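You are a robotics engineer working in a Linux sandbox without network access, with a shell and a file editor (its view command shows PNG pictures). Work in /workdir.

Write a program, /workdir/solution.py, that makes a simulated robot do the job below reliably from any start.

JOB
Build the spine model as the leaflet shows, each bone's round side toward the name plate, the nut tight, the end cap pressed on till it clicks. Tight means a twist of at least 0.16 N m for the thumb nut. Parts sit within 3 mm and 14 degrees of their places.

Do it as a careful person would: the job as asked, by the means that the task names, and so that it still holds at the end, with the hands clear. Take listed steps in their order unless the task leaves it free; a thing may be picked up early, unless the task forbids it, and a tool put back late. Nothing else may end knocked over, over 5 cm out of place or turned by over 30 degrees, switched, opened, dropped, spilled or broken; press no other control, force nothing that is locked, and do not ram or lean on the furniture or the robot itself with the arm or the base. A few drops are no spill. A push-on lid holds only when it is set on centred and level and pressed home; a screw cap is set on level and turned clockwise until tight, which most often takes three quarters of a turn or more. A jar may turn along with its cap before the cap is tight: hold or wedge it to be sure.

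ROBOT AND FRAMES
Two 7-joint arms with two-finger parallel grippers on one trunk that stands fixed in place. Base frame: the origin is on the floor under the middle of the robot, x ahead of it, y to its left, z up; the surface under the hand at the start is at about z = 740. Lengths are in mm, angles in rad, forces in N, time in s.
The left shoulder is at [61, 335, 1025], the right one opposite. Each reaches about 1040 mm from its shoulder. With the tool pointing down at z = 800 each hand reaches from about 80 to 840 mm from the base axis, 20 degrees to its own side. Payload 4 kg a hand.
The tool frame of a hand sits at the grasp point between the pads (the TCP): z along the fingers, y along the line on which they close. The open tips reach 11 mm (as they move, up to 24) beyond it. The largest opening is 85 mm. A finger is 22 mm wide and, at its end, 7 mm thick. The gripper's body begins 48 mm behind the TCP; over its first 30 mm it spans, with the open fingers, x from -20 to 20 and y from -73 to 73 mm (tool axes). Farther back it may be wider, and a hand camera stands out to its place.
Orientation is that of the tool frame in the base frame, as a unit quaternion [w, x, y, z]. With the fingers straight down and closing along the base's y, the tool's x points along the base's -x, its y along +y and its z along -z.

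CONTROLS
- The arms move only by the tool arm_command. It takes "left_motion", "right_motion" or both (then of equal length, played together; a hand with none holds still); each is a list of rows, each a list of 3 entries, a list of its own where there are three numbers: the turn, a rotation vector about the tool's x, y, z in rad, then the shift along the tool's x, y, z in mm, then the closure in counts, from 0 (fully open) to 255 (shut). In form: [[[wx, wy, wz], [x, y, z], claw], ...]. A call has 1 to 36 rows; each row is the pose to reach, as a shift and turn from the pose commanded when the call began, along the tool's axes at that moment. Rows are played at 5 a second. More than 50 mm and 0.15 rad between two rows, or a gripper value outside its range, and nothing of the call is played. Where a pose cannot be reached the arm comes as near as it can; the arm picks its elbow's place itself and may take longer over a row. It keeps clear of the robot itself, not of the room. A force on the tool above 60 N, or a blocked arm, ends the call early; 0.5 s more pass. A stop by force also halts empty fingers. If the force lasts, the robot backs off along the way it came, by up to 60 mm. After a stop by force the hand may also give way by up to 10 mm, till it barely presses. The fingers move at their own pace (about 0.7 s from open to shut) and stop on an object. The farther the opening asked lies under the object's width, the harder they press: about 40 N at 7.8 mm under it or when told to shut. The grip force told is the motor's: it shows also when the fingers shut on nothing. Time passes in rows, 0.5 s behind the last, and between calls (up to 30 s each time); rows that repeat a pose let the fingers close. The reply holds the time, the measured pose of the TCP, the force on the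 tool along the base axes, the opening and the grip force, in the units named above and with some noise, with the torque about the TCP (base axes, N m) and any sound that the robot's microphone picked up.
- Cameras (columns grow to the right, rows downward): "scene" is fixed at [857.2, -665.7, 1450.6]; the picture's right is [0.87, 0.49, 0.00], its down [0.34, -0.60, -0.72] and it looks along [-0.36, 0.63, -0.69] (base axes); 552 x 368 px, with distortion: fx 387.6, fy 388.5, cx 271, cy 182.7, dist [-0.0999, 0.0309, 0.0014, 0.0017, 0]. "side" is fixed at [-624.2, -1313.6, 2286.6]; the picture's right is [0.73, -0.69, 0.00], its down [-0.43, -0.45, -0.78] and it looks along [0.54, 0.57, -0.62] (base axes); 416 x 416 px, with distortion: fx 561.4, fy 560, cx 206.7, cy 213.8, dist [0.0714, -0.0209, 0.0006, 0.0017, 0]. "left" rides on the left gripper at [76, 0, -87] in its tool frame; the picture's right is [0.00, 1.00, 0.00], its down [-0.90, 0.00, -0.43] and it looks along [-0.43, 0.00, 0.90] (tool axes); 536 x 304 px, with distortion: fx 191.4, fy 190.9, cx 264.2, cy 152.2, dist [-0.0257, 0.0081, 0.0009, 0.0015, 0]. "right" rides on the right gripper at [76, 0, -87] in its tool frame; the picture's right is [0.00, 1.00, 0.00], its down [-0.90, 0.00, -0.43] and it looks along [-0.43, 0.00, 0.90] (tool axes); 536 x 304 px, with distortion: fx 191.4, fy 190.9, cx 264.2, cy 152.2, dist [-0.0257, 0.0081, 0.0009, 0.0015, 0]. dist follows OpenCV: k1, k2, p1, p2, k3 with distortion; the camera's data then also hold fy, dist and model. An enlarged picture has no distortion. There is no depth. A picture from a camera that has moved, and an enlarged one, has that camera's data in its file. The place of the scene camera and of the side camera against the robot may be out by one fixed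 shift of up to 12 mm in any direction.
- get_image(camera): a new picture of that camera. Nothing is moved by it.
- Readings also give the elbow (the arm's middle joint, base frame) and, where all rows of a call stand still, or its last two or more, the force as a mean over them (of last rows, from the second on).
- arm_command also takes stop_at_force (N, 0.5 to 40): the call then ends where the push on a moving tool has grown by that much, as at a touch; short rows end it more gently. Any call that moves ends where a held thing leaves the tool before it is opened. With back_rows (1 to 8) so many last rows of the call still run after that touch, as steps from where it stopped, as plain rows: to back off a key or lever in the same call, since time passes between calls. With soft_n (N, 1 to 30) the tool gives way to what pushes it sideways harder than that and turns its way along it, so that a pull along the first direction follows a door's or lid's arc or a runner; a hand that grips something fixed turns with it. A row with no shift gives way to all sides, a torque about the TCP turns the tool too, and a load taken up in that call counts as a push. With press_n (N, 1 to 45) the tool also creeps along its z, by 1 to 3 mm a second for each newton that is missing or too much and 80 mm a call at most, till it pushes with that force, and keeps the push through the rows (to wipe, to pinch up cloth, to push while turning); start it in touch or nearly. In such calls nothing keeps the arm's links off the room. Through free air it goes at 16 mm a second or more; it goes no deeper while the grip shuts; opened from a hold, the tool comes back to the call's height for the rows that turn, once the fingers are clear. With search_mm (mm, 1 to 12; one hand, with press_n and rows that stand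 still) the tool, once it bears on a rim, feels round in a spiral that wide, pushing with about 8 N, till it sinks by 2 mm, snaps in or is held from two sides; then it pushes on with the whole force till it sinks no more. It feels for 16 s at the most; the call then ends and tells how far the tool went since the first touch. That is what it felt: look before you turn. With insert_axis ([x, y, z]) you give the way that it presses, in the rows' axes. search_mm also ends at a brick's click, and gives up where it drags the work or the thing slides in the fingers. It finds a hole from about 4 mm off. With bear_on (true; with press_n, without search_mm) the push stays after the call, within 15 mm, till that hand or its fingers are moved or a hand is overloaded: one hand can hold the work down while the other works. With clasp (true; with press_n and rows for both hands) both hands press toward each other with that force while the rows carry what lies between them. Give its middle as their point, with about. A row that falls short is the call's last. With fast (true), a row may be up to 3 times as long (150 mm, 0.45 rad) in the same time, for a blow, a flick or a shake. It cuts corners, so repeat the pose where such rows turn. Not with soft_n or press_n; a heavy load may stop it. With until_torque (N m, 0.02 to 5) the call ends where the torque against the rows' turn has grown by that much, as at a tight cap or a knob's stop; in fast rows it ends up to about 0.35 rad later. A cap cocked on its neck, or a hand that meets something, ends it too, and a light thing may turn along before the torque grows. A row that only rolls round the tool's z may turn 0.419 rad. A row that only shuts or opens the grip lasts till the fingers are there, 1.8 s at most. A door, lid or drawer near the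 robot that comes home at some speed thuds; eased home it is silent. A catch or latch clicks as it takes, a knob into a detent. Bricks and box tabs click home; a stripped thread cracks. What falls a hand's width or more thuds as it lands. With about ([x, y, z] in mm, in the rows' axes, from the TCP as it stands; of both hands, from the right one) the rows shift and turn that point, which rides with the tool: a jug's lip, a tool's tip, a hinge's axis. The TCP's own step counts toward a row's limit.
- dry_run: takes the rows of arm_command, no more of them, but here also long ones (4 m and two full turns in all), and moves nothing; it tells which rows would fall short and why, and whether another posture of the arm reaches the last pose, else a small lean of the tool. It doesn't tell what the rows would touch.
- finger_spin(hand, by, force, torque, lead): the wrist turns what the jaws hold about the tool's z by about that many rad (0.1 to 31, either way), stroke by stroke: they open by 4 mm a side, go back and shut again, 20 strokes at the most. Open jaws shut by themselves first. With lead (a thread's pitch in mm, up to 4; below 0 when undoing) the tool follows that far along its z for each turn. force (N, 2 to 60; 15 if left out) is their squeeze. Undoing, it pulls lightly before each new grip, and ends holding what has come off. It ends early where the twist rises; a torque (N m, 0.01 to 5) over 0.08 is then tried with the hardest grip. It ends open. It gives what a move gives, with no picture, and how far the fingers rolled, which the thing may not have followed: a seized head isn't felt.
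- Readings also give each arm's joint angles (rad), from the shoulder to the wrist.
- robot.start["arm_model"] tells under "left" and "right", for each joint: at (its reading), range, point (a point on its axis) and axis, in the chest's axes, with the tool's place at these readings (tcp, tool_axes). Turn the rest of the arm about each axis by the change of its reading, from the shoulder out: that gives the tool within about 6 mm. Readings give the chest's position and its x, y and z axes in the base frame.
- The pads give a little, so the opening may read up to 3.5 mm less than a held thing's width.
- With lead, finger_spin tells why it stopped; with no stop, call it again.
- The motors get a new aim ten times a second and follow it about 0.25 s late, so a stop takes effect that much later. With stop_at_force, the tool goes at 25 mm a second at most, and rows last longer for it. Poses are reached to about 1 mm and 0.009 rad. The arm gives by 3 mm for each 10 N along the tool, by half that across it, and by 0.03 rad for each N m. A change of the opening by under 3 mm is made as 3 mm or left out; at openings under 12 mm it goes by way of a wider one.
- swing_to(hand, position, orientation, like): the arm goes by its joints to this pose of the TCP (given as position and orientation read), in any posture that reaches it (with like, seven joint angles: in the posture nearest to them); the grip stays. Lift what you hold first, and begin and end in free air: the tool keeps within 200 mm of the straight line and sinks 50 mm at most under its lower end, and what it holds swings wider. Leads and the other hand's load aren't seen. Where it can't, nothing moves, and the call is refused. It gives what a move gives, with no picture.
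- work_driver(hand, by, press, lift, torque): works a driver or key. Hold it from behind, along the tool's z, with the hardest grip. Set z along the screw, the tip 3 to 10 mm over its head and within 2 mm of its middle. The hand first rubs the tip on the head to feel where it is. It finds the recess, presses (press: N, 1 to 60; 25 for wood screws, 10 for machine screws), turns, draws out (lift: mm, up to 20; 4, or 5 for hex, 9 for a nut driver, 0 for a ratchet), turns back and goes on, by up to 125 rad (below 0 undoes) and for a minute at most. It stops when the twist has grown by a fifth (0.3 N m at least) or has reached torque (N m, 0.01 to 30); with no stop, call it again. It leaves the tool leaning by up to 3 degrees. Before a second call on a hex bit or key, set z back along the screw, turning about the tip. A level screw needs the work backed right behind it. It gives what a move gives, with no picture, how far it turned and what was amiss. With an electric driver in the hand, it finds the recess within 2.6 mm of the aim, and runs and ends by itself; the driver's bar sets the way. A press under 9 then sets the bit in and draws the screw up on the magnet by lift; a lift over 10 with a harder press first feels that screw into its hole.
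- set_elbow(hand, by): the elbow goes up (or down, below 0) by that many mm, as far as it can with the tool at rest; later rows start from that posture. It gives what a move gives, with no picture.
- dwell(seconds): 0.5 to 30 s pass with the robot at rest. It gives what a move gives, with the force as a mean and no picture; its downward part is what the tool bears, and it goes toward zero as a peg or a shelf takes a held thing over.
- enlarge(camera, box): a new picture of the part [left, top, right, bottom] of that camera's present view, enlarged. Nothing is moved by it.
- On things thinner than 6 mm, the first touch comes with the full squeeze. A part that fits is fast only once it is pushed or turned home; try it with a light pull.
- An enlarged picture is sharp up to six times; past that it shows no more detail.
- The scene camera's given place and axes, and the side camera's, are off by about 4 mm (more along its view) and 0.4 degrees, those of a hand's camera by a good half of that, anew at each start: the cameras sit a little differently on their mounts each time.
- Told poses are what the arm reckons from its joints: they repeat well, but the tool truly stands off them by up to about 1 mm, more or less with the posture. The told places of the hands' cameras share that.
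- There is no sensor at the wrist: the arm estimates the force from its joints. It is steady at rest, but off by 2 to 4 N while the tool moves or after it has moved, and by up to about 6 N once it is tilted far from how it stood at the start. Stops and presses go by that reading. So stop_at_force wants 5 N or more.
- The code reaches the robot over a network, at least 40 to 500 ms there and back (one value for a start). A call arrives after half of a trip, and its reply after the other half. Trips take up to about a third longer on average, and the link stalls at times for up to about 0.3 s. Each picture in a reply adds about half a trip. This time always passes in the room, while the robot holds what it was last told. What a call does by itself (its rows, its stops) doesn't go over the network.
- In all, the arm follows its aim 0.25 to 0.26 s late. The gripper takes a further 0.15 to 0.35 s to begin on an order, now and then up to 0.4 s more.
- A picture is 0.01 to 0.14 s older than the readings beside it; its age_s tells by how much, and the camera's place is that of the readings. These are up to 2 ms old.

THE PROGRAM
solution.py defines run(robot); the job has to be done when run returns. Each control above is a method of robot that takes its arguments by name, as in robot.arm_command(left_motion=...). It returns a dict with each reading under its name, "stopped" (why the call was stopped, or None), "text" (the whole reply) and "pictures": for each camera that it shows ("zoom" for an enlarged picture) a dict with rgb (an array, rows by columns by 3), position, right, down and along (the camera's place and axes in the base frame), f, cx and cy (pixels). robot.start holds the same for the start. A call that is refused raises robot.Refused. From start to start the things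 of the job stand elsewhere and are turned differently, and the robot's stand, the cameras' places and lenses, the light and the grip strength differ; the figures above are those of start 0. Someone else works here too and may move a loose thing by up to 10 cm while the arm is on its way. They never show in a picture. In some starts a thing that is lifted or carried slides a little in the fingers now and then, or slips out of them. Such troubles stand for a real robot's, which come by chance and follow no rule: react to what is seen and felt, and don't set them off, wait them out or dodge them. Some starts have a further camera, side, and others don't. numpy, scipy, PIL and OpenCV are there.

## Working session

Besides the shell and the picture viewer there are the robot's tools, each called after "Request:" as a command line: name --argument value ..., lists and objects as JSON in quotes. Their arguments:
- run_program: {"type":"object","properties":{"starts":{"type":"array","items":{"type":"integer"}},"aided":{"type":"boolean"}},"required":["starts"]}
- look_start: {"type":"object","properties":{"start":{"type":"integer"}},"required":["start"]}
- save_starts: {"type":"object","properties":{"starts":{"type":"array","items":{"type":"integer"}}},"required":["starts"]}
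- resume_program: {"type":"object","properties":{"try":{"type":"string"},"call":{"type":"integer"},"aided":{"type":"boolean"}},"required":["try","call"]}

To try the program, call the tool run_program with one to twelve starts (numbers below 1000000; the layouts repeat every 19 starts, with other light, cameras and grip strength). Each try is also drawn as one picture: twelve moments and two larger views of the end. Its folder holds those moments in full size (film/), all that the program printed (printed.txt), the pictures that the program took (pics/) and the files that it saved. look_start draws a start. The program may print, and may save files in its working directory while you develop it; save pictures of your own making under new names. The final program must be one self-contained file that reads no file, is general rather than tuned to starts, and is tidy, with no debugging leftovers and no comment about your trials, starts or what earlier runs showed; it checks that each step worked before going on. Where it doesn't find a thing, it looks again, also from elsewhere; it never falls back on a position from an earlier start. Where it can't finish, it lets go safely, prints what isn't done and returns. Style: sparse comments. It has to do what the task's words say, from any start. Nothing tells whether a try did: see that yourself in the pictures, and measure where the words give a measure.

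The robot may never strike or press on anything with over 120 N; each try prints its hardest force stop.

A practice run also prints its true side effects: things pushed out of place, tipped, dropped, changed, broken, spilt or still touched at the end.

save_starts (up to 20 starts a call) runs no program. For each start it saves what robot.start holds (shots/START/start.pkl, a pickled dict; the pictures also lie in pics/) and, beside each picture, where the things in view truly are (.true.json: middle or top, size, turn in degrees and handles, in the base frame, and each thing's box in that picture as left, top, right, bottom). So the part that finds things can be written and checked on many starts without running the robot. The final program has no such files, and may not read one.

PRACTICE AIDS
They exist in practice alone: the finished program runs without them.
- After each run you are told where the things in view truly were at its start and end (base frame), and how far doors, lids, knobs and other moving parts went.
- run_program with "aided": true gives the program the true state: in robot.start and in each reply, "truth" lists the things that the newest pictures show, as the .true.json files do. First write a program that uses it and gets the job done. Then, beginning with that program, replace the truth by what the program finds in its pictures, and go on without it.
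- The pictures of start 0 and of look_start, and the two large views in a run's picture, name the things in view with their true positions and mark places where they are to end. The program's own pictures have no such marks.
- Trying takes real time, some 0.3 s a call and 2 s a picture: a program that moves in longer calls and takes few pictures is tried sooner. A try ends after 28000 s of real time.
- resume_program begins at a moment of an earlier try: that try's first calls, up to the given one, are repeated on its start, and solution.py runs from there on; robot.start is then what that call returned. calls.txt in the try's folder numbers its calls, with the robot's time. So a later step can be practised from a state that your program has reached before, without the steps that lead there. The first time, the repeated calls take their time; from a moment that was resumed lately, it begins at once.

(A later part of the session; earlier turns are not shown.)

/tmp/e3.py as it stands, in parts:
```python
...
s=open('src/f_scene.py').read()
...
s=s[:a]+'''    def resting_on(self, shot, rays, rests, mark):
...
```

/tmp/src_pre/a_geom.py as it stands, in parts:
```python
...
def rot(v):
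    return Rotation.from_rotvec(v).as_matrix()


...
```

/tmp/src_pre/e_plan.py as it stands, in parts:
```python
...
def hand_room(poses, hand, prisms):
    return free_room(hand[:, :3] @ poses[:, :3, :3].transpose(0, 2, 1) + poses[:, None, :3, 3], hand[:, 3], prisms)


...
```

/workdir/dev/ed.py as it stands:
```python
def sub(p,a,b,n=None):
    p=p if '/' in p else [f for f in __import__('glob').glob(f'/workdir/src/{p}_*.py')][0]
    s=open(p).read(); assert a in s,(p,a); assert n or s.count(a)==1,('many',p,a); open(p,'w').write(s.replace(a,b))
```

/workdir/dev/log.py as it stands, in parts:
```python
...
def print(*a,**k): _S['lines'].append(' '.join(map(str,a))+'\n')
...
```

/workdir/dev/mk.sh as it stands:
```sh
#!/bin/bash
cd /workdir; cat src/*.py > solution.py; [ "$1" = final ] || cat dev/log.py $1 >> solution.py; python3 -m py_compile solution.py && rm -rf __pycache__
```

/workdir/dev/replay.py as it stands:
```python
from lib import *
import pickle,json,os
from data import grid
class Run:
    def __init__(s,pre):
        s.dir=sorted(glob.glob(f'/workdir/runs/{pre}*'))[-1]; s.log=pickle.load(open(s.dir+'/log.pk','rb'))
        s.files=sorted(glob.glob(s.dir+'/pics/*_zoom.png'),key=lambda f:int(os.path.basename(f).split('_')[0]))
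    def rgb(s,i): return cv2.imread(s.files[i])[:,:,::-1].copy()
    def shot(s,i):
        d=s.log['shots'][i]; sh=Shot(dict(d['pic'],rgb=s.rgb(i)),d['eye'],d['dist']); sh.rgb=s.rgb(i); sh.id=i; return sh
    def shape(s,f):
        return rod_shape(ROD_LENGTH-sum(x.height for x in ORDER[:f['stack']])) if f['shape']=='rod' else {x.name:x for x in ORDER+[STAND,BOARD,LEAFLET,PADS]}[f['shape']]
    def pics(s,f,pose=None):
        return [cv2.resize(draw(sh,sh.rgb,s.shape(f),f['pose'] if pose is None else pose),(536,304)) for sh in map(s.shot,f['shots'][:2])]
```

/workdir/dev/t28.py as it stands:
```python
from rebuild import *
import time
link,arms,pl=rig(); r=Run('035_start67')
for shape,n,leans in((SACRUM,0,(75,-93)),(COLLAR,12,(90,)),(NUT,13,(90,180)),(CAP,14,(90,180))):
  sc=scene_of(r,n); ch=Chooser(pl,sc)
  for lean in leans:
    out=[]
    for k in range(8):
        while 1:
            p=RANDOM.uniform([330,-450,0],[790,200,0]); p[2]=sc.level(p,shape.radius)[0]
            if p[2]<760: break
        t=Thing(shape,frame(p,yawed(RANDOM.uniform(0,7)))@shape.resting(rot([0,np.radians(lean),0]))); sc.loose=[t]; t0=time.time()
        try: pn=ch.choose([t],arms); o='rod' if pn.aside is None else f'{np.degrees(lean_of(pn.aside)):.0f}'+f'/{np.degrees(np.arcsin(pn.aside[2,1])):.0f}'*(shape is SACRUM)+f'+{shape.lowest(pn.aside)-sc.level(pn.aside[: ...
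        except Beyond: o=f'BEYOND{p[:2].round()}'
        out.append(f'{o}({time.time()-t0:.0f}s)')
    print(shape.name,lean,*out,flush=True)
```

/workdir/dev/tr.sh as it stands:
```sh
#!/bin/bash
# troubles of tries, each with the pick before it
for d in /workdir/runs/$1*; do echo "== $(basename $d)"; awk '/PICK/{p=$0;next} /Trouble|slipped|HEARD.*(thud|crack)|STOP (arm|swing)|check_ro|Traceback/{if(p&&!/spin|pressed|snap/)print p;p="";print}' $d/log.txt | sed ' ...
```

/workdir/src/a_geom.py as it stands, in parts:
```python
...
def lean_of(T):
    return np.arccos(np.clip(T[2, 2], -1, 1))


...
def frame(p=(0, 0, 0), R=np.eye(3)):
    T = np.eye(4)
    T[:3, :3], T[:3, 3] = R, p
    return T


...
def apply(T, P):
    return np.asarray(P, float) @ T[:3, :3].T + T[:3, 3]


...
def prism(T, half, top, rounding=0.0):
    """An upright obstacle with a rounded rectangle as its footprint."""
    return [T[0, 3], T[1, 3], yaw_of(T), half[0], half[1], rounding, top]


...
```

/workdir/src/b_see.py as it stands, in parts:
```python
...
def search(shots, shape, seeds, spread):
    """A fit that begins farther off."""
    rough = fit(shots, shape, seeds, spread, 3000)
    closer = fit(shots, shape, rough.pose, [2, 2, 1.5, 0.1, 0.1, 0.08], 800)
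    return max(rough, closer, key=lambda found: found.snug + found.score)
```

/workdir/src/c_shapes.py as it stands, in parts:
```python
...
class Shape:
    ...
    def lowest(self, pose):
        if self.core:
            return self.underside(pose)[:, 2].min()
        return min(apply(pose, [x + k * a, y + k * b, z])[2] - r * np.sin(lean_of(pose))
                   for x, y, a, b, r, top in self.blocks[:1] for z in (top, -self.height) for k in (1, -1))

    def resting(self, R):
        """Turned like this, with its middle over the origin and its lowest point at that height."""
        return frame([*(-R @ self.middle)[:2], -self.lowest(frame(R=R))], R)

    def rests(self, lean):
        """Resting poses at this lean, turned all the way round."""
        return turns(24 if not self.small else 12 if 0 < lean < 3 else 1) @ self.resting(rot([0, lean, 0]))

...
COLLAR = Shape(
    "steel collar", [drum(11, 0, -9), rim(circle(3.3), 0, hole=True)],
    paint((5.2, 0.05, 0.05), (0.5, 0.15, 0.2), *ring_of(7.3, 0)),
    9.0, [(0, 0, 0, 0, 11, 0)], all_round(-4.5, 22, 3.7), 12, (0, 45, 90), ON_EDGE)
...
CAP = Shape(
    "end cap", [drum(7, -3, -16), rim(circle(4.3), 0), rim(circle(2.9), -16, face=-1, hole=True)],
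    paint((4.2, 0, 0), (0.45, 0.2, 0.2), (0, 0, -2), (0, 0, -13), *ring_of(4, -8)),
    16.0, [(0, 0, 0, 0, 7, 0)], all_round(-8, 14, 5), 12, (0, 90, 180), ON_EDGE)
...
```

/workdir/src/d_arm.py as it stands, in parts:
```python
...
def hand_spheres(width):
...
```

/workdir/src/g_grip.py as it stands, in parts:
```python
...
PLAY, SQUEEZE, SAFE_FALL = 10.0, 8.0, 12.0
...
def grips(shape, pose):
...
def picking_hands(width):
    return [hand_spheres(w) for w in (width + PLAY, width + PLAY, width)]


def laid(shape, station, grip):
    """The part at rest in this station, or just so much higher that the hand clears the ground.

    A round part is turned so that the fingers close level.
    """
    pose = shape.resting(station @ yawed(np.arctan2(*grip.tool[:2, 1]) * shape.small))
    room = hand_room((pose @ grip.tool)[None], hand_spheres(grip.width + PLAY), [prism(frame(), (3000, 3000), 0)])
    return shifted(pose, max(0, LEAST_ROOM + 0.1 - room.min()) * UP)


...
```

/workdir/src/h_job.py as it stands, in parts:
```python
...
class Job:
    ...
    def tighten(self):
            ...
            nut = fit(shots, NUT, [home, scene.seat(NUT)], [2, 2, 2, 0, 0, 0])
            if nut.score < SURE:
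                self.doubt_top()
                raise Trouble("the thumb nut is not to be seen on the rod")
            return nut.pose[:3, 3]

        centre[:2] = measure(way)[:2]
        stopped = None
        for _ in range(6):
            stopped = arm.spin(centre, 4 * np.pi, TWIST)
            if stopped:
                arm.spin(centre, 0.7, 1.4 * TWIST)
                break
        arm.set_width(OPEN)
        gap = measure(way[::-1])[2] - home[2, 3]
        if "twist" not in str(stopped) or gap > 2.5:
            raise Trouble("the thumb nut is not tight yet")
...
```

```bash
cd /workdir && cat /tmp/bash_jobs.1000/2e4b7b01e316/stdout | tail -2; kill -- -$(cat /tmp/bash_jobs.1000/2e4b7b01e316/pid) 2>/dev/null; export OMP_NUM_THREADS=1 OPENBLAS_NUM_THREADS=1; cat > dev/t27.py <<'EOF'
from rebuild import *
ground=[prism(frame(),(3000,3000),0)]
for shape,R0,Rs in ((COLLAR,rot([0,np.pi/2,0]),[np.eye(3)]),(CAP,rot([0,np.pi,0]),[rot([0,s*np.pi/2,0]) for s in(1,-1)])):
    pose=shape.resting(R0); out=set()
    for g in grips(shape,pose):
        T=pose@g.tool; h=hand_spheres(g.width+PLAY); r=min(hand_room(T[None],h,ground).min(),hand_room(T[None],hand_spheres(g.width),ground).min())
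        l=min(shape.lowest(laid(shape,R,g)) for R in Rs)
        if l<20: out.add((round(np.degrees(np.arcsin(T[2,0]))),round(float(r),1),round(float(l),1)))
    print(shape.name,sorted(out)[::2][:24])
EOF
dev/py dev/t27.py
```

```text
end cap 90 90+0(1s) rod(0s) rod(0s) rod(0s) 90+0(1s) 90+0(1s) rod(0s) rod(0s)
end cap 180 BEYOND[ 583. -256.](18s) BEYOND[ 781. -393.](15s) BEYOND[ 358. -448.](20s) BEYOND[669.  42.](17s) BEYOND[736.  50.](17s) BEYOND[334. 136.](21s) BEYOND[ 762. -124.](16s) BEYOND[ 717. -204.](16s)
steel collar [(-48, 8.6, 9.3), (-46, 4.0, 9.3), (-40, -0.8, 9.3), (-35, 8.6, 11.1), (-34, 4.1, 11.1), (-30, -0.8, 11.1), (38, -0.8, 9.8), (43, -0.9, 8.7), (43, 4.1, 9.8), (45, 8.6, 9.8), (47, -1.0, 7.7), (50, 4.0, 8.7), (51, -1.2, 6.9), (52, 8.6, 8.7), (55, 3.8, 7.7), (58, 8.5, 7.7), (60, 3.6, 6.9), (64, 8.4, 6.9)]
end cap [(-48, 4.3, 7.2), (-35, 4.3, 8.3), (45, 4.3, 7.5), (52, 4.3, 6.8), (58, 4.2, 6.1), (64, 4.1, 5.7)]
```

```bash
cd /workdir && export OMP_NUM_THREADS=1 OPENBLAS_NUM_THREADS=1; python3 - <<'EOF'
import sys; sys.path.insert(0,'dev')
from ed import sub
sub('g','''    room = hand_room((pose @ grip.tool)[None], hand_spheres(grip.width + PLAY), [prism(frame(), (3000, 3000), 0)])
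''','''    room = hand_room((pose @ grip.tool)[None], np.vstack(picking_hands(grip.width)), [prism(frame(), (3000, 3000), 0)])
''')
sub('dev/t28.py','range(8)','range(6)')
EOF
timeout 400 dev/py dev/t28.py
```

```text
sacrum 75 90/62+0(0s) 90/-62+0(0s) 90/-62+0(0s) 90/-62+0(0s) 90/62+0(0s) 90/-62+0(0s)
sacrum -93 0/0+0(1s) 0/0+0(0s) 0/0+0(0s) 0/0+0(0s) 0/0+0(0s) 0/0+0(1s)
steel collar 90 0+10(2s) 0+10(1s) 0+10(1s) 0+12(1s) 0+8(2s) 0+8(2s)
thumb nut 90 rod(0s) rod(0s) rod(0s) rod(1s) rod(0s) rod(0s)
thumb nut 180 90+0(1s) 90+0(1s) 90+0(1s) 90+0(1s) 90+1(1s) 90+0(1s)
end cap 90 rod(0s) rod(0s) 90+0(1s) 0+7(2s) rod(0s) rod(0s)
end cap 180 90+8(3s) 90+8(2s) 90+8(1s) 90+9(1s) 90+9(1s) 90+9(1s)
```

```bash
cd /workdir && export OMP_NUM_THREADS=1 OPENBLAS_NUM_THREADS=1; python3 - <<'EOF'
import sys; sys.path.insert(0,'dev')
from ed import sub
sub('c','''leans=(0, -90, -173),
                 stations=((-90, 0), (-173, 0)), core=(a + 1, b + 1, 16))''','''leans=(0, -173), core=(a + 1, b + 1, 16))''')
EOF
cat > dev/t29.py <<'EOF'
from rebuild import *
import sys
M={}
for pre in sorted(glob.glob('runs/031*'))[int(sys.argv[1])::2]:
    r=Run(os.path.basename(pre)); done=set()
    for f in r.log['fits']:
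        if f['who']=='measure' and f['shape']!='disc' and f['score']>.35 and f['shape'] not in done and lean_of(f['pose'])<.3:
            done.add(f['shape']); s=r.shape(f); sh=[r.shot(i) for i in f['shots']]; mid=apply(f['pose'],s.middle); v=[]
            for lean in s.leans:
                rs=s.rests(lean) if lean else f['pose'][None].copy(); rs[:,:3,3]=mid-rs[:,:3,:3]@s.middle
                g=search(sh,s,rs,[4,4,2.5,.15,.15,.12]); v.append((g.snug+g.score)*(lean==0 or lean_of(g.pose)>.5))
            M.setdefault('vert' if 'vert' in s.name else s.name,[]).append(round(float(v[0]-max(v[1:])),2))
for k,v in M.items(): print(k,sorted(v)[:8],len(v))
EOF
(timeout 550 dev/py dev/t29.py 0 & timeout 550 dev/py dev/t29.py 1; wait); dev/mk.sh dev/exp2.py
```

```text
sacrum [0.47, 0.63, 0.66, 0.69, 0.7, 0.81] 6
vert [0.17, 0.18, 0.21, 0.22, 0.22, 0.22, 0.23, 0.23] 30
steel collar [0.49, 0.5, 0.5, 0.54, 0.54, 0.61] 6
thumb nut [0.27, 0.37, 0.37, 0.44, 0.46] 5
end cap [0.06, 0.07, 0.08, 0.13, 0.13] 5
sacrum [0.57, 0.63, 0.66, 0.72, 0.73, 0.77] 6
vert [0.14, 0.14, 0.15, 0.15, 0.19, 0.19, 0.2, 0.2] 30
steel collar [0.27, 0.37, 0.46, 0.69, 0.7, 0.7] 6
thumb nut [0.37, 0.41, 0.43, 0.43, 0.45, 0.5] 6
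end cap [0.02, 0.03, 0.04, 0.06, 0.11] 5
```

Request:
run_program --starts '[67,8]'

```text
start 67: the program ran to its end; ended at 2242 s after 1221 calls; force stops 0; side effects: none; picture: runs/036_start67/film.png
truly, at the start (base frame, mm): sacrum middle [726.0, -254.0, 780.0], turned -1.0 degrees; spinal disc middle [596.0, 1.0, 753.0], turned -78.0 degrees; red-tipped vertebra middle [728.0, 25.0, 764.0], turned -96.0 degrees; spinal disc middle [602.0, -372.0, 753.0], turned 179.0 degrees; yellow-tipped vertebra middle [783.0, -429.0, 764.0], turned 98.0 degrees; spinal disc middle [534.0, -453.0, 753.0], turned -1.0 degrees; green-tipped vertebra middle [418.0, 48.0, 755.0], turned 100.0 degrees; spinal disc middle [495.0, -109.0, 750.0], turned -169.0 degrees; blue-tipped vertebra middle [605.0, 104.0, 764.0], turned 14.0 degrees; spinal disc middle [627.0, -531.0, 744.0], turned 91.0 degrees; purple-tipped vertebra middle [753.0, 172.0, 764.0], turned 81.0 degrees; spinal disc middle [615.0, -432.0, 753.0], turned -90.0 degrees; steel collar middle [745.0, -71.0, 753.0], turned 90.0 degrees; thumb nut middle [727.0, -129.0, 755.0], turned 111.0 degrees; spine stand middle [610.0, -133.0, 892.0], turned -90.0 degrees; spine board middle [660.0, -133.0, 750.0], turned -90.0 degrees
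truly, at the end (base frame, mm): sacrum middle [608.0, -133.0, 794.0], turned -95.0 degrees; spinal disc middle [601.0, -132.0, 827.0], turned -96.0 degrees; red-tipped vertebra middle [624.0, -134.0, 847.0], turned -95.0 degrees; spinal disc middle [601.0, -132.0, 929.0], turned -95.0 degrees; yellow-tipped vertebra middle [624.0, -135.0, 881.0], turned -97.0 degrees; spinal disc middle [601.0, -133.0, 895.0], turned 85.0 degrees; green-tipped vertebra middle [624.0, -134.0, 915.0], turned -95.0 degrees; spinal disc middle [601.0, -132.0, 997.0], turned -95.0 degrees; blue-tipped vertebra middle [624.0, -134.0, 949.0], turned -95.0 degrees; spinal disc middle [601.0, -133.0, 963.0], turned -95.0 degrees; purple-tipped vertebra middle [624.0, -134.0, 982.0], turned -94.0 degrees; spinal disc middle [601.0, -133.0, 861.0], turned -95.0 degrees; steel collar middle [601.0, -132.0, 1006.0], turned 78.0 degrees; thumb nut middle [601.0, -132.0, 1018.0], turned -13.0 degrees; end cap middle [601.0, -132.0, 1035.0], turned 23.0 degrees
laid thumb nut (-183 132 -16) 0
laid thumb nut (-213 59 -8) 90
laid thumb nut (-213 59 -16) 180
no plan thumb nut
laid steel collar (-183 132 -18) 0
laid steel collar (-123 119 -12) 90
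laid end cap (-183 132 -15) 0
laid end cap (-123 269 -16) 90
setup ends at call 211
calls 1221 cpu 219 troubles 20 | The spine model is built.

start 8: the program ran to its end; ended at 1681 s after 902 calls; force stops 0; side effects: none; picture: runs/036_start8/film.png
truly, at the start (base frame, mm): sacrum middle [677.0, -137.0, 780.0], turned -82.0 degrees; spinal disc middle [495.0, -101.0, 753.0], turned 119.0 degrees; red-tipped vertebra middle [703.0, 162.0, 764.0], turned -170.0 degrees; spinal disc middle [390.0, -206.0, 744.0], turned -109.0 degrees; yellow-tipped vertebra middle [670.0, -299.0, 764.0], turned -96.0 degrees; spinal disc middle [469.0, -272.0, 753.0], turned -121.0 degrees; green-tipped vertebra middle [367.0, 197.0, 755.0], turned 87.0 degrees; spinal disc middle [565.0, -118.0, 753.0], turned -94.0 degrees; blue-tipped vertebra middle [572.0, 264.0, 764.0], turned 101.0 degrees; spinal disc middle [565.0, -200.0, 753.0], turned -81.0 degrees; purple-tipped vertebra middle [683.0, 293.0, 764.0], turned -79.0 degrees; spinal disc middle [530.0, -417.0, 744.0], turned -141.0 degrees; steel collar middle [741.0, 62.0, 753.0], turned 87.0 degrees; thumb nut middle [767.0, -82.0, 752.0], turned 120.0 degrees; end cap middle [749.0, 16.0, 757.0], turned -177.0 degrees; spine stand middle [560.0, 17.0, 892.0], turned -90.0 degrees
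truly, at the end (base frame, mm): sacrum middle [559.0, 18.0, 794.0], turned -90.0 degrees; spinal disc middle [552.0, 17.0, 895.0], turned 91.0 degrees; red-tipped vertebra middle [575.0, 18.0, 847.0], turned -88.0 degrees; spinal disc middle [552.0, 17.0, 929.0], turned -89.0 degrees; yellow-tipped vertebra middle [575.0, 18.0, 881.0], turned -89.0 degrees; spinal disc middle [552.0, 17.0, 827.0], turned -88.0 degrees; green-tipped vertebra middle [575.0, 18.0, 915.0], turned -89.0 degrees; spinal disc middle [552.0, 17.0, 861.0], turned -88.0 degrees; blue-tipped vertebra middle [576.0, 18.0, 949.0], turned -89.0 degrees; spinal disc middle [552.0, 17.0, 997.0], turned -89.0 degrees; purple-tipped vertebra middle [575.0, 18.0, 982.0], turned -89.0 degrees; spinal disc middle [552.0, 18.0, 963.0], turned -89.0 degrees; steel collar middle [552.0, 17.0, 1006.0], turned -174.0 degrees; thumb nut middle [552.0, 17.0, 1018.0], turned -171.0 degrees; end cap middle [552.0, 17.0, 1035.0], turned 57.0 degrees
laid thumb nut (-133 -19 -16) 0
laid thumb nut (-132 -15 -8) 90
laid thumb nut (-132 -15 -16) 180
no plan thumb nut
laid steel collar (-133 -119 -18) 0
laid steel collar (-163 -120 -12) 90
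laid end cap (-133 -119 -15) 0
laid end cap (-73 -210 -7) 90
setup ends at call 201
calls 902 cpu 168 troubles 4 | The spine model is built.
```

```bash
cd /workdir; dev/tr.sh 036 150 | cut -c1-150; grep -n "SURVEY" runs/036_start67/log.txt | cut -c1-70
```

```text
== 036_start67
[351|195] PICK end cap right pitch 45 w 14 at (419.9 1 748) lean 0 ASIDE
     17 Trouble: the place is out of reach.
[706|442] PICK disc right pitch 52 w 47.0 at (614.4 -434.3 753.5) lean 0 
Trouble: the yellow is not where it was seen.
[1910|1030] PICK end cap left pitch 33 w 14 at (482.1 148.1 747.6) lean 91 
[1958|1058] HEARD thud
Trouble: the end cap is not to be seen in its place.
[1973|1068]   check_rod end ca 0.20/0.40 d (-1.3 2.1 -4.4) (0 0 -30) # 262
Trouble: the end cap is not to be seen.
[2043|1117]   check_rod end ca 0.18/0.37 d (-3.4 -4.2 -6) (0 1 180) # 284
== 036_start8
[1091|630] PICK steel collar left pitch 130 w 22 at (524.2 -34.7 774.3) lean 85 ASIDE
Trouble: the fingers did not close properly on the steel collar.
[1114|644] PICK steel collar left pitch 135 w 22 at (523.7 -35.3 775.2) lean 83 ASIDE
Trouble: the steel collar is not between the fingers.
[1132|655] PICK steel collar right pitch 137 w 22 at (527.4 -44.6 774.3) lean 85 ASIDE
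Trouble: the steel collar is not between the fingers.
Trouble: the steel collar is not where it was seen.
19:[40|40] SURVEY #22 stand (602.6 -132 763) (-0.3) red(728 25) blu(60
80:[475|321] SURVEY #110 stand (601.1 -131.4 763) (-0.4) dis(495 -108)
132:[827|518] SURVEY #163 stand (602.8 -132.6 763) (0.1) blu(605 104) 
290:[2030|1110] SURVEY #284 stand (603.5 -131.4 763) (-4.8) end(499 -2
```

```bash
cd /workdir && grep -v "find_\|calibr\|  measure \|in_hand" runs/036_start67/log.txt | sed -n '/PICK end cap/,/SURVEY #110/p' | cut -c1-120 | uniq -c | head -20; echo ...; grep -v "find_\|calibr\|  measure " runs/036_start67/log.txt | sed -n '/mount purple/,$p' | cut -c1-140 | tail -n +7; echo; grep -v "find_\|calibr\|  measure \|in_hand" runs/036_start8/log.txt | sed -n '/1091|630/,/mount steel/p' | cut -c1-120
```

```text
      1 [315|174] PICK end cap right pitch 0 w 14 at (758.8 -205.1 757) lean 0 ASIDE
      1 [327|179]   pick end ca 0.69/0.73 d (-0.1 1.1 -0.1) (0 0 0) # 41
      1 [330|181]   held 13.5 42.4
      1 [342|186]   touch (-0.4 0.2 3) (-0.6 0 2)
      1 [351|195]   measured True end ca (419.9 1 748) (0 0 1) 0.74 # 42
      1 [351|195] PICK end cap right pitch 45 w 14 at (419.9 1 748) lean 0 ASIDE
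      1 [363|200]   pick end ca 0.70/0.71 d (-0.8 0.2 -0.1) (0 0 0) # 44
      1 [366|202]   held 13.5 26.1
      1 [384|211] SETUP DONE
     17 Trouble: the place is out of reach.
      1 [475|321] SURVEY #110 stand (601.1 -131.4 763) (-0.4) dis(495 -108) red(728 26) dis(535 -452) sac(641 -261) dis(595 2) d
      1 [1806|980] PICK end cap right pitch 47 w 14 at (484.5 135.3 749.2) lean 99 ASIDE
      1 [1817|985]   pick end ca 0.59/0.58 d (-0.4 0.1 0) (0 0 0) # 251
      1 [1820|987]   held 15.9 34.8
      1 [1858|1005]   measured True end ca (483 143.8 748.8) (-1 0 -0.09) 0.66 # 252
      1 [1858|1005] PICK end cap left pitch 60 w 14 at (483 143.8 748.8) lean 95 ASIDE
      1 [1876|1012]   pick end ca 0.36/0.58 d (1.4 3 -0.4) (0 0 0) # 254
      1 [1880|1014]   held 15.9 35.3
      1 [1910|1030]   measured True end ca (482.1 148.1 747.6) (-1 0 -0.01) 0.59 # 255
      1 [1910|1030] PICK end cap left pitch 33 w 14 at (482.1 148.1 747.6) lean 91 
...
[1438|850]   in_hand disc 0.73/0.89 d (0 0.6 -0.8) (1 0 0) # 226
[1446|855]   lowered True (0.3 -0.3 -1.5) F (0.8 0.3 5.3) w 33.6 rod (601.5 -134.1)
[1450|859]   mount disc 0.57/0.76 d (0.2 -0.1 -0.2) (0 0 0) # 227
[1464|868]   measured True steel  (475.3 -11 751.6) (-0.99 0 0.16) 0.64 # 228
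[1464|868] PICK steel collar right pitch 46 w 22 at (475.3 -11 751.6) lean 81 ASIDE
[1487|877]   pick steel  0.65/0.63 d (-0.2 0.4 -0.2) (0 0 0) # 230
[1491|879]   held 20.4 25.3
[1514|893]   measured True steel  (475.1 -10.7 744.5) (0 0 1) 0.92 # 231
[1514|893] PICK steel collar right pitch 45 w 22 at (475.1 -10.7 744.5) lean 0 
[1524|898]   pick steel  0.93/0.93 d (-0.3 0.2 0) (0 0 0) # 233
[1528|900]   held 20.4 25.3
[1535|907]   in_hand steel  0.62/0.73 d (0.1 -0.2 0) (0 0 0) # 236
[1535|907]   in_hand steel  0.61/0.72 d (0 -0.2 0.3) (0 -1 0) # 236
[1543|912]   touch (-0.1 0.2 4.6) (0 -1.4 -1.3)
[1543|912]   lowered True (-0.1 0.2 0.6) F (0 -1.4 -1.3) w 20.4 rod (602.1 -134.5)
[1547|916]   mount steel  0.68/0.81 d (0 0.3 0.2) (0 0 0) # 237
[1556|923]   measured True thumb  (388.7 -71.9 746.5) (0 0 1) 0.89 # 238
[1556|923] PICK thumb nut right pitch 30 w 29.5 at (388.7 -71.9 746.5) lean 0 
[1567|928]   pick thumb  0.86/0.53 d (-0.4 1 -0.1) (0 0 0) # 240
[1571|930]   held 30.0 42.5
[1577|937]   in_hand thumb  0.76/0.61 d (0.5 1.2 0) (0 0 0) # 243
[1577|937]   in_hand thumb  0.81/0.45 d (0.2 0.6 -2.5) (1 -1 0) # 243
[1583|941]   touch (0.5 1.1 4.4) (1.2 0.4 -0.4)
[1583|941]   lowered True (0.5 1.1 0.4) F (1.2 0.4 -0.4) w 29.7 rod (602.1 -134.5)
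[1587|945]   mount thumb  0.88/0.54 d (-0.4 0.5 -0.3) (0 0 0) # 244
[1598|957] spin 12.566 [601.9, -133.4, 1033.1]
[1655|960] spin 12.566 [601.6, -133.4, 1032.8]
[1712|963] STOP finger_spin the twist at the wrist rose to the torque asked for
[1712|963] spin 12.13 [601.7, -133.6, 1031.6]
[1776|966] STOP finger_spin the twist at the wrist rose to the torque asked for
[1776|966] spin 0.14 [601.3, -133.6, 1033.3]
[1806|980]   measured True end ca (484.5 135.3 749.2) (-0.99 0 -0.15) 0.59 # 249
[1806|980] PICK end cap right pitch 47 w 14 at (484.5 135.3 749.2) lean 99 ASIDE
[1817|985]   pick end ca 0.59/0.58 d (-0.4 0.1 0) (0 0 0) # 251
[1820|987]   held 15.9 34.8
[1858|1005]   measured True end ca (483 143.8 748.8) (-1 0 -0.09) 0.66 # 252
[1858|1005] PICK end cap left pitch 60 w 14 at (483 143.8 748.8) lean 95 ASIDE
[1876|1012]   pick end ca 0.36/0.58 d (1.4 3 -0.4) (0 0 0) # 254
[1880|1014]   held 15.9 35.3
[1910|1030]   measured True end ca (482.1 148.1 747.6) (-1 0 -0.01) 0.59 # 255
[1910|1030] PICK end cap left pitch 33 w 14 at (482.1 148.1 747.6) lean 91 
[1929|1037]   pick end ca 0.41/0.60 d (-0.4 -0.7 0) (0 0 0) # 257
[1932|1039]   held 15.9 32.6
[1942|1047]   in_hand end ca 0.50/0.46 d (-1.2 1.5 -0.6) (0 0 0) # 260
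[1942|1047]   in_hand end ca 0.56/0.55 d (-0.6 1.5 -1.8) (5 10 0) # 260
[1948|1051]   touch (0.9 -0.6 8.3) (1 -2.3 2.7)
[1951|1052]   touch (0.8 -0.4 8.4) (1.3 -2.7 3.2)
[1957|1056]   lowered True (1 -0.5 3.9) F (2.3 -2.5 9.4) w 15.9 rod (601.2 -132.2)
[1958|1058] HEARD thud
[1960|1060]   mount end ca 0.03/0.17 d (0 1.5 -1.8) (0 0 0) # 261
Trouble: the end cap is not to be seen in its place.
[1973|1068]   check_rod end ca 0.20/0.40 d (-1.3 2.1 -4.4) (0 0 -30) # 262
Trouble: the end cap is not to be seen.
[2030|1110] SURVEY #284 stand (603.5 -131.4 763) (-4.8) end(499 -264)L177
[2043|1117]   check_rod end ca 0.18/0.37 d (-3.4 -4.2 -6) (0 1 180) # 284
[2062|1127]   measured True end ca (499.4 -266 748.1) (-0.01 -0.01 -1) 0.69 # 286
[2062|1127] PICK end cap left pitch 132 w 14 at (499.4 -266 748.1) lean 179 ASIDE
[2073|1132]   pick end ca 0.75/0.89 d (0 0.1 -0.2) (0 0 0) # 288
[2076|1134]   held 13.5 29.3
[2110|1150]   measured True end ca (493.7 -259.5 750.6) (0.44 -0.53 -0.72) 0.69 # 289
[2121|1157]   measured True end ca (494.1 -260.5 750.6) (0.46 -0.56 -0.69) 0.58 # 291
[2121|1157] PICK end cap right pitch 121 w 14 at (494.1 -260.5 750.6) lean 134 ASIDE
[2131|1162]   pick end ca 0.59/0.65 d (-1.1 -1 -0.2) (0 0 0) # 293
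[2135|1164]   held 14.1 42.9
[2146|1168]   touch (0.6 -0.2 3.6) (-2 -1.1 1)
[2170|1182]   measured True end ca (494.2 -261.3 747.1) (0.87 -0.5 0.02) 0.49 # 294
[2170|1182] PICK end cap left pitch 31 w 14 at (494.2 -261.3 747.1) lean 89 
[2179|1187]   pick end ca 0.49/0.81 d (-0.1 -0.3 0) (0 0 0) # 296
[2183|1189]   held 13.5 28.9
[2196|1198]   in_hand end ca 0.57/0.65 d (-0.1 0.2 -0.3) (0 0 0) # 299
[2196|1198]   in_hand end ca 0.59/0.72 d (0.9 0.1 -0.7) (0 1 0) # 299
[2202|1202]   lowered True (-0.1 -0.1 -0.4) F (-1.5 0.6 6.3) w 13.5 rod (600.7 -132.1)
[2205|1206]   mount end ca 0.57/0.72 d (0.1 -0.1 -0.1) (0 0 0) # 300
[2231|1216] HEARD snap
[2234|1216] pressed 15 (601 -131.9 1066) (-0.6 -1.5 14.9)
The spine model is built.

[1091|630]   measured True steel  (524.2 -34.7 774.3) (-1 0 0.08) 0.44 # 149
[1091|630] PICK steel collar left pitch 130 w 22 at (524.2 -34.7 774.3) lean 85 ASIDE
[1102|635]   pick steel  0.56/0.45 d (-1.4 -1.6 -0.1) (0 0 0) # 151
Trouble: the fingers did not close properly on the steel collar.
[1114|644]   measured True steel  (523.7 -35.3 775.2) (-0.99 0 0.12) 0.62 # 152
[1114|644] PICK steel collar left pitch 135 w 22 at (523.7 -35.3 775.2) lean 83 ASIDE
[1126|649]   pick steel  0.60/0.47 d (-5.7 -1.2 -0.1) (0 0 0) # 154
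Trouble: the steel collar is not between the fingers.
[1132|655]   measured True steel  (527.4 -44.6 774.3) (-1 0.03 0.08) 0.35 # 155
[1132|655] PICK steel collar right pitch 137 w 22 at (527.4 -44.6 774.3) lean 85 ASIDE
[1170|669]   pick steel  0.12/0.61 d (-8.5 1 0) (0 0 -2) # 157
Trouble: the steel collar is not between the fingers.
[1211|708] SURVEY #178 stand (552.5 19.1 763) (0.3) thu(421 5) end(474 -190)L89 ste(635 -181)L89
[1232|715]   measured False steel  (635 -180.7 759.4) (-1 0 0.02) 0.03 # 178
Trouble: the steel collar is not where it was seen.
[1276|754] SURVEY #200 stand (552.5 19 763) (0.1) thu(422 4) end(475 -188)L72 ste(389 -104)L85
[1295|760]   measured True steel  (387.8 -103.5 751.3) (-1 0 -0.06) 0.76 # 200
[1295|760] PICK steel collar right pitch 42 w 22 at (387.8 -103.5 751.3) lean 94 ASIDE
[1306|765]   pick steel  0.63/0.67 d (0.3 -0.3 0) (0 0 0) # 202
[1310|767]   held 20.5 20.4
[1325|773]   touch (0.4 0.5 3.6) (1.6 0.4 1.8)
[1340|784]   measured True steel  (389.4 -102.8 744.5) (0 0 1) 0.84 # 203
[1340|784] PICK steel collar right pitch 15 w 22 at (389.4 -102.8 744.5) lean 0 
[1351|789]   pick steel  0.73/0.81 d (-0.6 0 0.2) (0 0 0) # 205
[1355|791]   held 21.6 20.2
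[1371|803]   lowered True (-0.4 0.1 -0.5) F (0.1 -0.8 4.5) w 21.6 rod (552.4 17.5)
[1374|807]   mount steel  0.76/0.79 d (0.1 -0.4 0) (0 0 0) # 209
```

```bash
cd /workdir && ls && ls src dev bak && wc -l src/* && cp -r src bak/v6
```

```text
bak
dev
pics
runs
shots
solution.py
src
start0
bak:
v1
v2
v3
v4
v5

dev:
base.py
calib.py
data.py
drop.py
ed.py
ev.sh
exp1.py
exp2.py
exp3.py
exp4.py
exp5.py
exp_data.py
expbase.py
fake.py
fit0.py
kin.py
lib.py
log.py
mk.sh
mont.py
py
rebuild.py
replay.py
shapes.py
show.py
t1.py
t10.py
t11.py
t12.py
t13.py
t14.py
t15.py
t16.py
t17.py
t18.py
t19.py
t2.py
t20.py
t21.py
t22.py
t23.py
t24.py
t25.py
t26.py
t27.py
t28.py
t29.py
t3.py
t4.py
t5.py
t6.py
t7.py
t8.py
t9.py
tr.sh
util.py

src:
a_geom.py
b_see.py
c_shapes.py
d_arm.py
e_plan.py
f_scene.py
g_grip.py
h_job.py
  118 src/a_geom.py
  172 src/b_see.py
  231 src/c_shapes.py
  225 src/d_arm.py
  132 src/e_plan.py
  196 src/f_scene.py
  199 src/g_grip.py
  360 src/h_job.py
 1633 total
```

```bash
cd /workdir && cat src/a_geom.py src/b_see.py
```

```text
"""Builds the spine model: threads the bones and discs on the rod, then collar, nut and cap."""
from collections import namedtuple
from itertools import islice
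from operator import attrgetter

import cv2
import numpy as np
from scipy.spatial.transform import Rotation

UP = np.array([0.0, 0.0, 1.0])
TABLE_Z = 740.0


class Trouble(Exception):
    """A step that did not work out."""


class Beyond(Trouble):
    """A part that cannot be gripped where it lies."""


class Refusal(Trouble):
    """A call that the robot did not carry out."""


# ---------------------------------------------------------------- geometry

def rot(v):
    return Rotation.from_rotvec(v).as_matrix()


def rotvec(R):
    return Rotation.from_matrix(R).as_rotvec()


def yawed(a):
    return rot([0.0, 0.0, a])


def yaw_of(T):
    return np.arctan2(T[1, 0], T[0, 0])


def lean_of(T):
    return np.arccos(np.clip(T[2, 2], -1, 1))


def wrap(a):
    return (a + np.pi) % (2 * np.pi) - np.pi


def norm(v):
    return np.linalg.norm(v, axis=-1)


def unit(v):
    return v / np.maximum(norm(v), 1e-9)[..., None]


def frame(p=(0, 0, 0), R=np.eye(3)):
    T = np.eye(4)
    T[:3, :3], T[:3, 3] = R, p
    return T


def turns(count):
    return np.array([frame(R=yawed(2 * np.pi * k / count)) for k in range(count)])


def inv(T):
    return np.linalg.inv(T)


def apply(T, P):
    return np.asarray(P, float) @ T[:3, :3].T + T[:3, 3]


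def shifted(T, d):
    return frame(T[:3, 3] + d, T[:3, :3])


def levelled(R, up=UP):
    """These axes tipped by the shortest way till their direction up points up."""
    up = R[:3, :3] @ up
    return rot(unit(np.cross(up, UP)) * np.arccos(np.clip(up[2], -1, 1))) @ R[:3, :3]


def apart(A, B):
    return norm(A[:3, 3] - B[:3, 3]), norm(rotvec(A[:3, :3] @ B[:3, :3].T))


def slant(azimuth, tilt):
    """Tool axes that point down, leaning by tilt toward the azimuth, with the camera on top."""
    return yawed(azimuth) @ rot([0.0, -tilt, 0.0]) @ np.diag([1.0, -1.0, -1.0])


def plumb(T):
    return slant(yaw_of(T), 0)


def prism(T, half, top, rounding=0.0):
    """An upright obstacle with a rounded rectangle as its footprint."""
    return [T[0, 3], T[1, 3], yaw_of(T), half[0], half[1], rounding, top]


def gaps(centres, radii, prisms):
    """For sets of spheres, each sphere's distance to the nearest prism."""
    x, y, yaw, hx, hy, rounding, top = np.asarray(prisms, np.float32).T
    c = centres.astype(np.float32)[..., None]
    dx, dy = c[..., 0, :] - x, c[..., 1, :] - y
    u = np.abs(dx * np.cos(yaw) + dy * np.sin(yaw)) - hx
    v = np.abs(dy * np.cos(yaw) - dx * np.sin(yaw)) - hy
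    side = np.hypot(np.maximum(u, 0), np.maximum(v, 0)) + np.minimum(np.maximum(u, v), 0) - rounding
    over = c[..., 2, :] - top
    d = np.hypot(np.maximum(side, 0), np.maximum(over, 0)) + np.minimum(np.maximum(side, over), 0)
    return d.min(-1) - radii


# ---------------------------------------------------------------- seeing

OPPONENTS = np.array([[1 / 3, 1.5, 0], [1 / 3, -1.5, 1.5], [1 / 3, 0, -1.5]], np.float32)
RANDOM = np.random.default_rng(0)


class Fit(namedtuple("Fit", "pose score snug")):
    """A pose, how well it explains the pictures, and the share of its edges that they show."""

    @property
    def plausible(self):
        return self.score > 0.2 or self.snug > 0.45


def blurred(image, sigma):
    return cv2.GaussianBlur(image, (0, 0), sigma)


class Shot:
    """A picture with its camera, prepared for things at about that distance."""

    def __init__(self, picture, eye, distance):
        self.eye = eye
        self.axes = np.array([picture[k] for k in ("right", "down", "along")])
        self.f, self.centre = picture["f"], np.array([picture["cx"], picture["cy"]])
        self.scale = self.f / distance
        light = blurred(picture["rgb"].astype(np.float32), 0.8) + 20
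        self.light, self.colours = light @ OPPONENTS, np.log(light) @ OPPONENTS
        down, right = np.gradient(blurred(self.colours, max(0.4, 0.3 * self.scale)) * self.scale, axis=(0, 1))
        tensor = np.stack([right ** 2 - down ** 2, 2 * right * down, right ** 2 + down ** 2], 2).sum(-1)
        tensor = blurred(tensor, 0.8 * self.scale)
        self.grain = tensor[..., :2] / (tensor[..., 2:] + 0.04 ** 2)

    def sample(self, image, rays, smooth=False):
        """The image along rays from the eye, and whether they lie within it."""
        c = rays @ self.axes.T.astype(np.float32)
        uv = (self.centre + self.f * c[..., :2] / np.maximum(c[..., 2:], 1)).astype(np.float32)
        last = np.array(image.shape[1::-1]) - 1
        inside = ((uv >= 1) & (uv < last)).all(-1)
        if smooth:
            return cv2.remap(image, uv, None, cv2.INTER_LINEAR, borderMode=cv2.BORDER_REPLICATE), inside
        uv = (uv * inside[..., None] + 0.5).astype(int)
        return image[uv[..., 1], uv[..., 0]], inside

    def edges(self, shape, poses):
        """For each pose: rays to the shape's edges, the directions across them, and how well they show."""
        R = poses[:, :3, :3].astype(np.float32)
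        rays = shape.points - (self.eye - poses[:, :3, 3]).astype(np.float32)[:, None] @ R
        across = np.cross(unit(rays), shape.tangents)
        shows = norm(across) * (np.minimum(*((rays * face).sum(-1) for face in shape.faces)) <= 0)
        if shape.core:
            shows *= ~shape.hidden(rays)
        across = unit(across)
        rays += across * (np.sign((across * shape.bulges).sum(-1)) * norm(shape.bulges))[..., None]
        return rays @ R.transpose(0, 2, 1), across @ R.transpose(0, 2, 1), shows

    def outline_match(self, shape, poses):
        rays, across, shows = self.edges(shape, poses)
        grain, inside = self.sample(self.grain, rays)
        x, y = np.moveaxis(unit(across @ self.axes[:2].T), -1, 0)
        return ((grain[..., 0] * (x * x - y * y) + grain[..., 1] * 2 * x * y) * shows * inside).sum(1) / shows.sum(1)

    def colour_match(self, shape, poses):
        rays = shape.spots @ poses[:, :3, :3].transpose(0, 2, 1) + (poses[:, :3, 3] - self.eye)[:, None]
        colours, inside = self.sample(self.colours, rays)
        off = colours - shape.colours
        weights = 1 / shape.tolerances ** 2
        light = (off * weights).sum(1) / (weights.sum(0) + len(weights) * np.array([1.5, 6, 6]))
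        return (np.exp(-0.5 * ((off - light[:, None]) ** 2 * weights).sum(-1)) * inside).mean(1)

    def offsets(self, shape, pose, reach):
        """How far across each expected edge the picture's edge lies."""
        rays, across, shows = (v[0] for v in self.edges(shape, pose[None]))
        steps = np.linspace(-reach, reach, 25)
        light, inside = self.sample(self.light, rays[:, None] + steps[:, None] * across[:, None], True)
        slope = norm(np.gradient(light, steps, axis=1)) / light[:, :, :1].mean(1)
        peaks = (slope[:, 1:-1] >= slope[:, :-2]) & (slope[:, 1:-1] > slope[:, 2:])
        best = np.argmax(peaks * np.sqrt(slope[:, 1:-1]) * np.exp(-(steps[1:-1] / reach) ** 2), 1)
        row = np.arange(len(best))
        a, b, c = (slope[row, best + k] for k in range(3))
        offset = steps[best + 1] + np.clip(0.5 * (a - c) / np.minimum(a - 2 * b + c, -1e-6), -1, 1) * reach / 12
        weight = shows * inside.all(1) * peaks[row, best] * np.minimum(b / 0.12, 1)
        return rays + self.eye, across, offset, weight, shows

    def alone(self, shape, pose):
        """How clearly a small part stands out from all that is round it, up to 1."""
        if not shape.small:
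            return 1.0
        ring = apply(pose, shape.middle) + circle(shape.balls[0, 3] + 3) @ self.axes[:2]
        own, around = (self.sample(self.colours, points - self.eye)[0] for points in (apply(pose, shape.spots), ring))
        return np.mean(norm((around - np.median(own, 0)) / [0.5, 0.2, 0.25]) > 1) ** 2

    def rays(self, u, v):
        """Rays through these pixels, each one mm down."""
        rays = np.c_[(np.c_[u, v] - self.centre) / self.f, np.ones(len(u))] @ self.axes
        return (rays / -rays[:, 2:])[rays[:, 2] < -0.3]

    def likeness(self, shape, slack=1.0):
        return np.exp(-0.5 * norm((self.colours - shape.colours[0]) / (slack * shape.tolerances[0])) ** 2)

    def clutter(self, shape, count):
        """Rays drawn by chance, mostly where edges of many directions crowd on the shape's colour."""
        grain = self.grain * blurred(self.likeness(shape, 2), 2 * self.scale)[..., None]
        crowd = np.abs(blurred(norm(grain), 20 * self.scale) - norm(blurred(grain, 20 * self.scale))) ** 3
        odds = crowd.ravel().astype(float) + 1e-12
        v, u = np.unravel_index(RANDOM.choice(odds.size, count, p=odds / odds.sum()), crowd.shape)
        return self.rays(u, v)

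    def blobs(self, size, count, shape=None):
        """Rays to patches of about that size that are dark, or coloured like the shape."""
        image = self.likeness(shape) if shape else -self.colours[..., 0]
        contrast = blurred(image, 0.3 * size * self.scale) - blurred(image, 0.8 * size * self.scale)
        window = np.ones((int(size * self.scale) | 1,) * 2)
        v, u = np.nonzero((contrast == cv2.dilate(contrast, window)) & (contrast > 0.06))
        order = np.argsort(-contrast[v, u])[:count]
        return self.rays(u[order], v[order])


def match(shots, shape, poses):
    """How well the shape in each of these poses explains the pictures, up to 1."""
    total = 0
    for shot in shots:
        colour = shot.colour_match(shape, poses) if len(shape.spots) else 1
        total = total + shot.outline_match(shape, poses) * (0.3 + 0.7 * colour)
    return total / len(shots)


def scattered(poses, spread):
    noise = RANDOM.normal(size=(len(poses), 6)) * spread
    poses = poses.copy()
    poses[:, :3, :3] = rot(noise[:, 3:]) @ poses[:, :3, :3]
    poses[:, :3, 3] += noise[:, :3]
    return poses


def settle(shots, shape, pose, prior, spread):
    """Draws the pose onto the edges in the pictures; spread tells how loosely the prior holds it."""
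    stiffness = (0.5 / np.maximum(spread, 1e-5)) ** 2
    finest = max(0.7, 2.0 / shots[0].scale)
    for reach in finest * np.array([2.5, 1.8, 1.3, 1, 1]):
        seen = [shot.offsets(shape, pose, reach) for shot in shots]
        points, across, offset, weight, shows = (np.concatenate(v) for v in zip(*seen))
        J = np.hstack([across, np.cross(points - pose[:3, 3], across)])
        home = np.r_[prior[:3, 3] - pose[:3, 3], rotvec(prior[:3, :3] @ pose[:3, :3].T)]
        step = np.zeros(6)
        for _ in range(5):
            w = weight / (1 + ((offset - J @ step) / (0.3 * reach)) ** 2)
            step = np.linalg.solve(J.T @ (J * w[:, None]) + np.diag(stiffness), J.T @ (w * offset) + stiffness * home)
        pose = frame(pose[:3, 3] + step[:3], rot(step[3:]) @ pose[:3, :3])
    return pose, w.sum() / shows.sum()


def fit(shots, shape, seeds, spread, tries=1500):
    """The pose near one of the seeds that fits the pictures best, and how well it does."""
    seeds, spread = np.reshape(seeds, (-1, 4, 4)), np.array(spread, float)
    poses, origin = seeds, np.arange(len(seeds))
    for share, keep in ((1, 40), (0.5, 25), (0.3, 12), (0.15, 3)):
        picks = RANDOM.integers(len(poses), size=int(tries * max(share, 0.3)))
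        poses, origin = np.vstack([poses, scattered(poses[picks], share * spread)]), np.r_[origin, origin[picks]]
        best = np.argsort(-match(shots, shape, poses))[:keep]
        poses, origin = poses[best], origin[best]
    pose, snug = max((settle(shots, shape, p, seeds[i], spread) for p, i in zip(poses, origin)), key=lambda r: r[1])
    return Fit(pose, match(shots, shape, pose[None])[0], snug)


def search(shots, shape, seeds, spread):
    """A fit that begins farther off."""
    rough = fit(shots, shape, seeds, spread, 3000)
    closer = fit(shots, shape, rough.pose, [2, 2, 1.5, 0.1, 0.1, 0.08], 800)
    return max(rough, closer, key=lambda found: found.snug + found.score)
```

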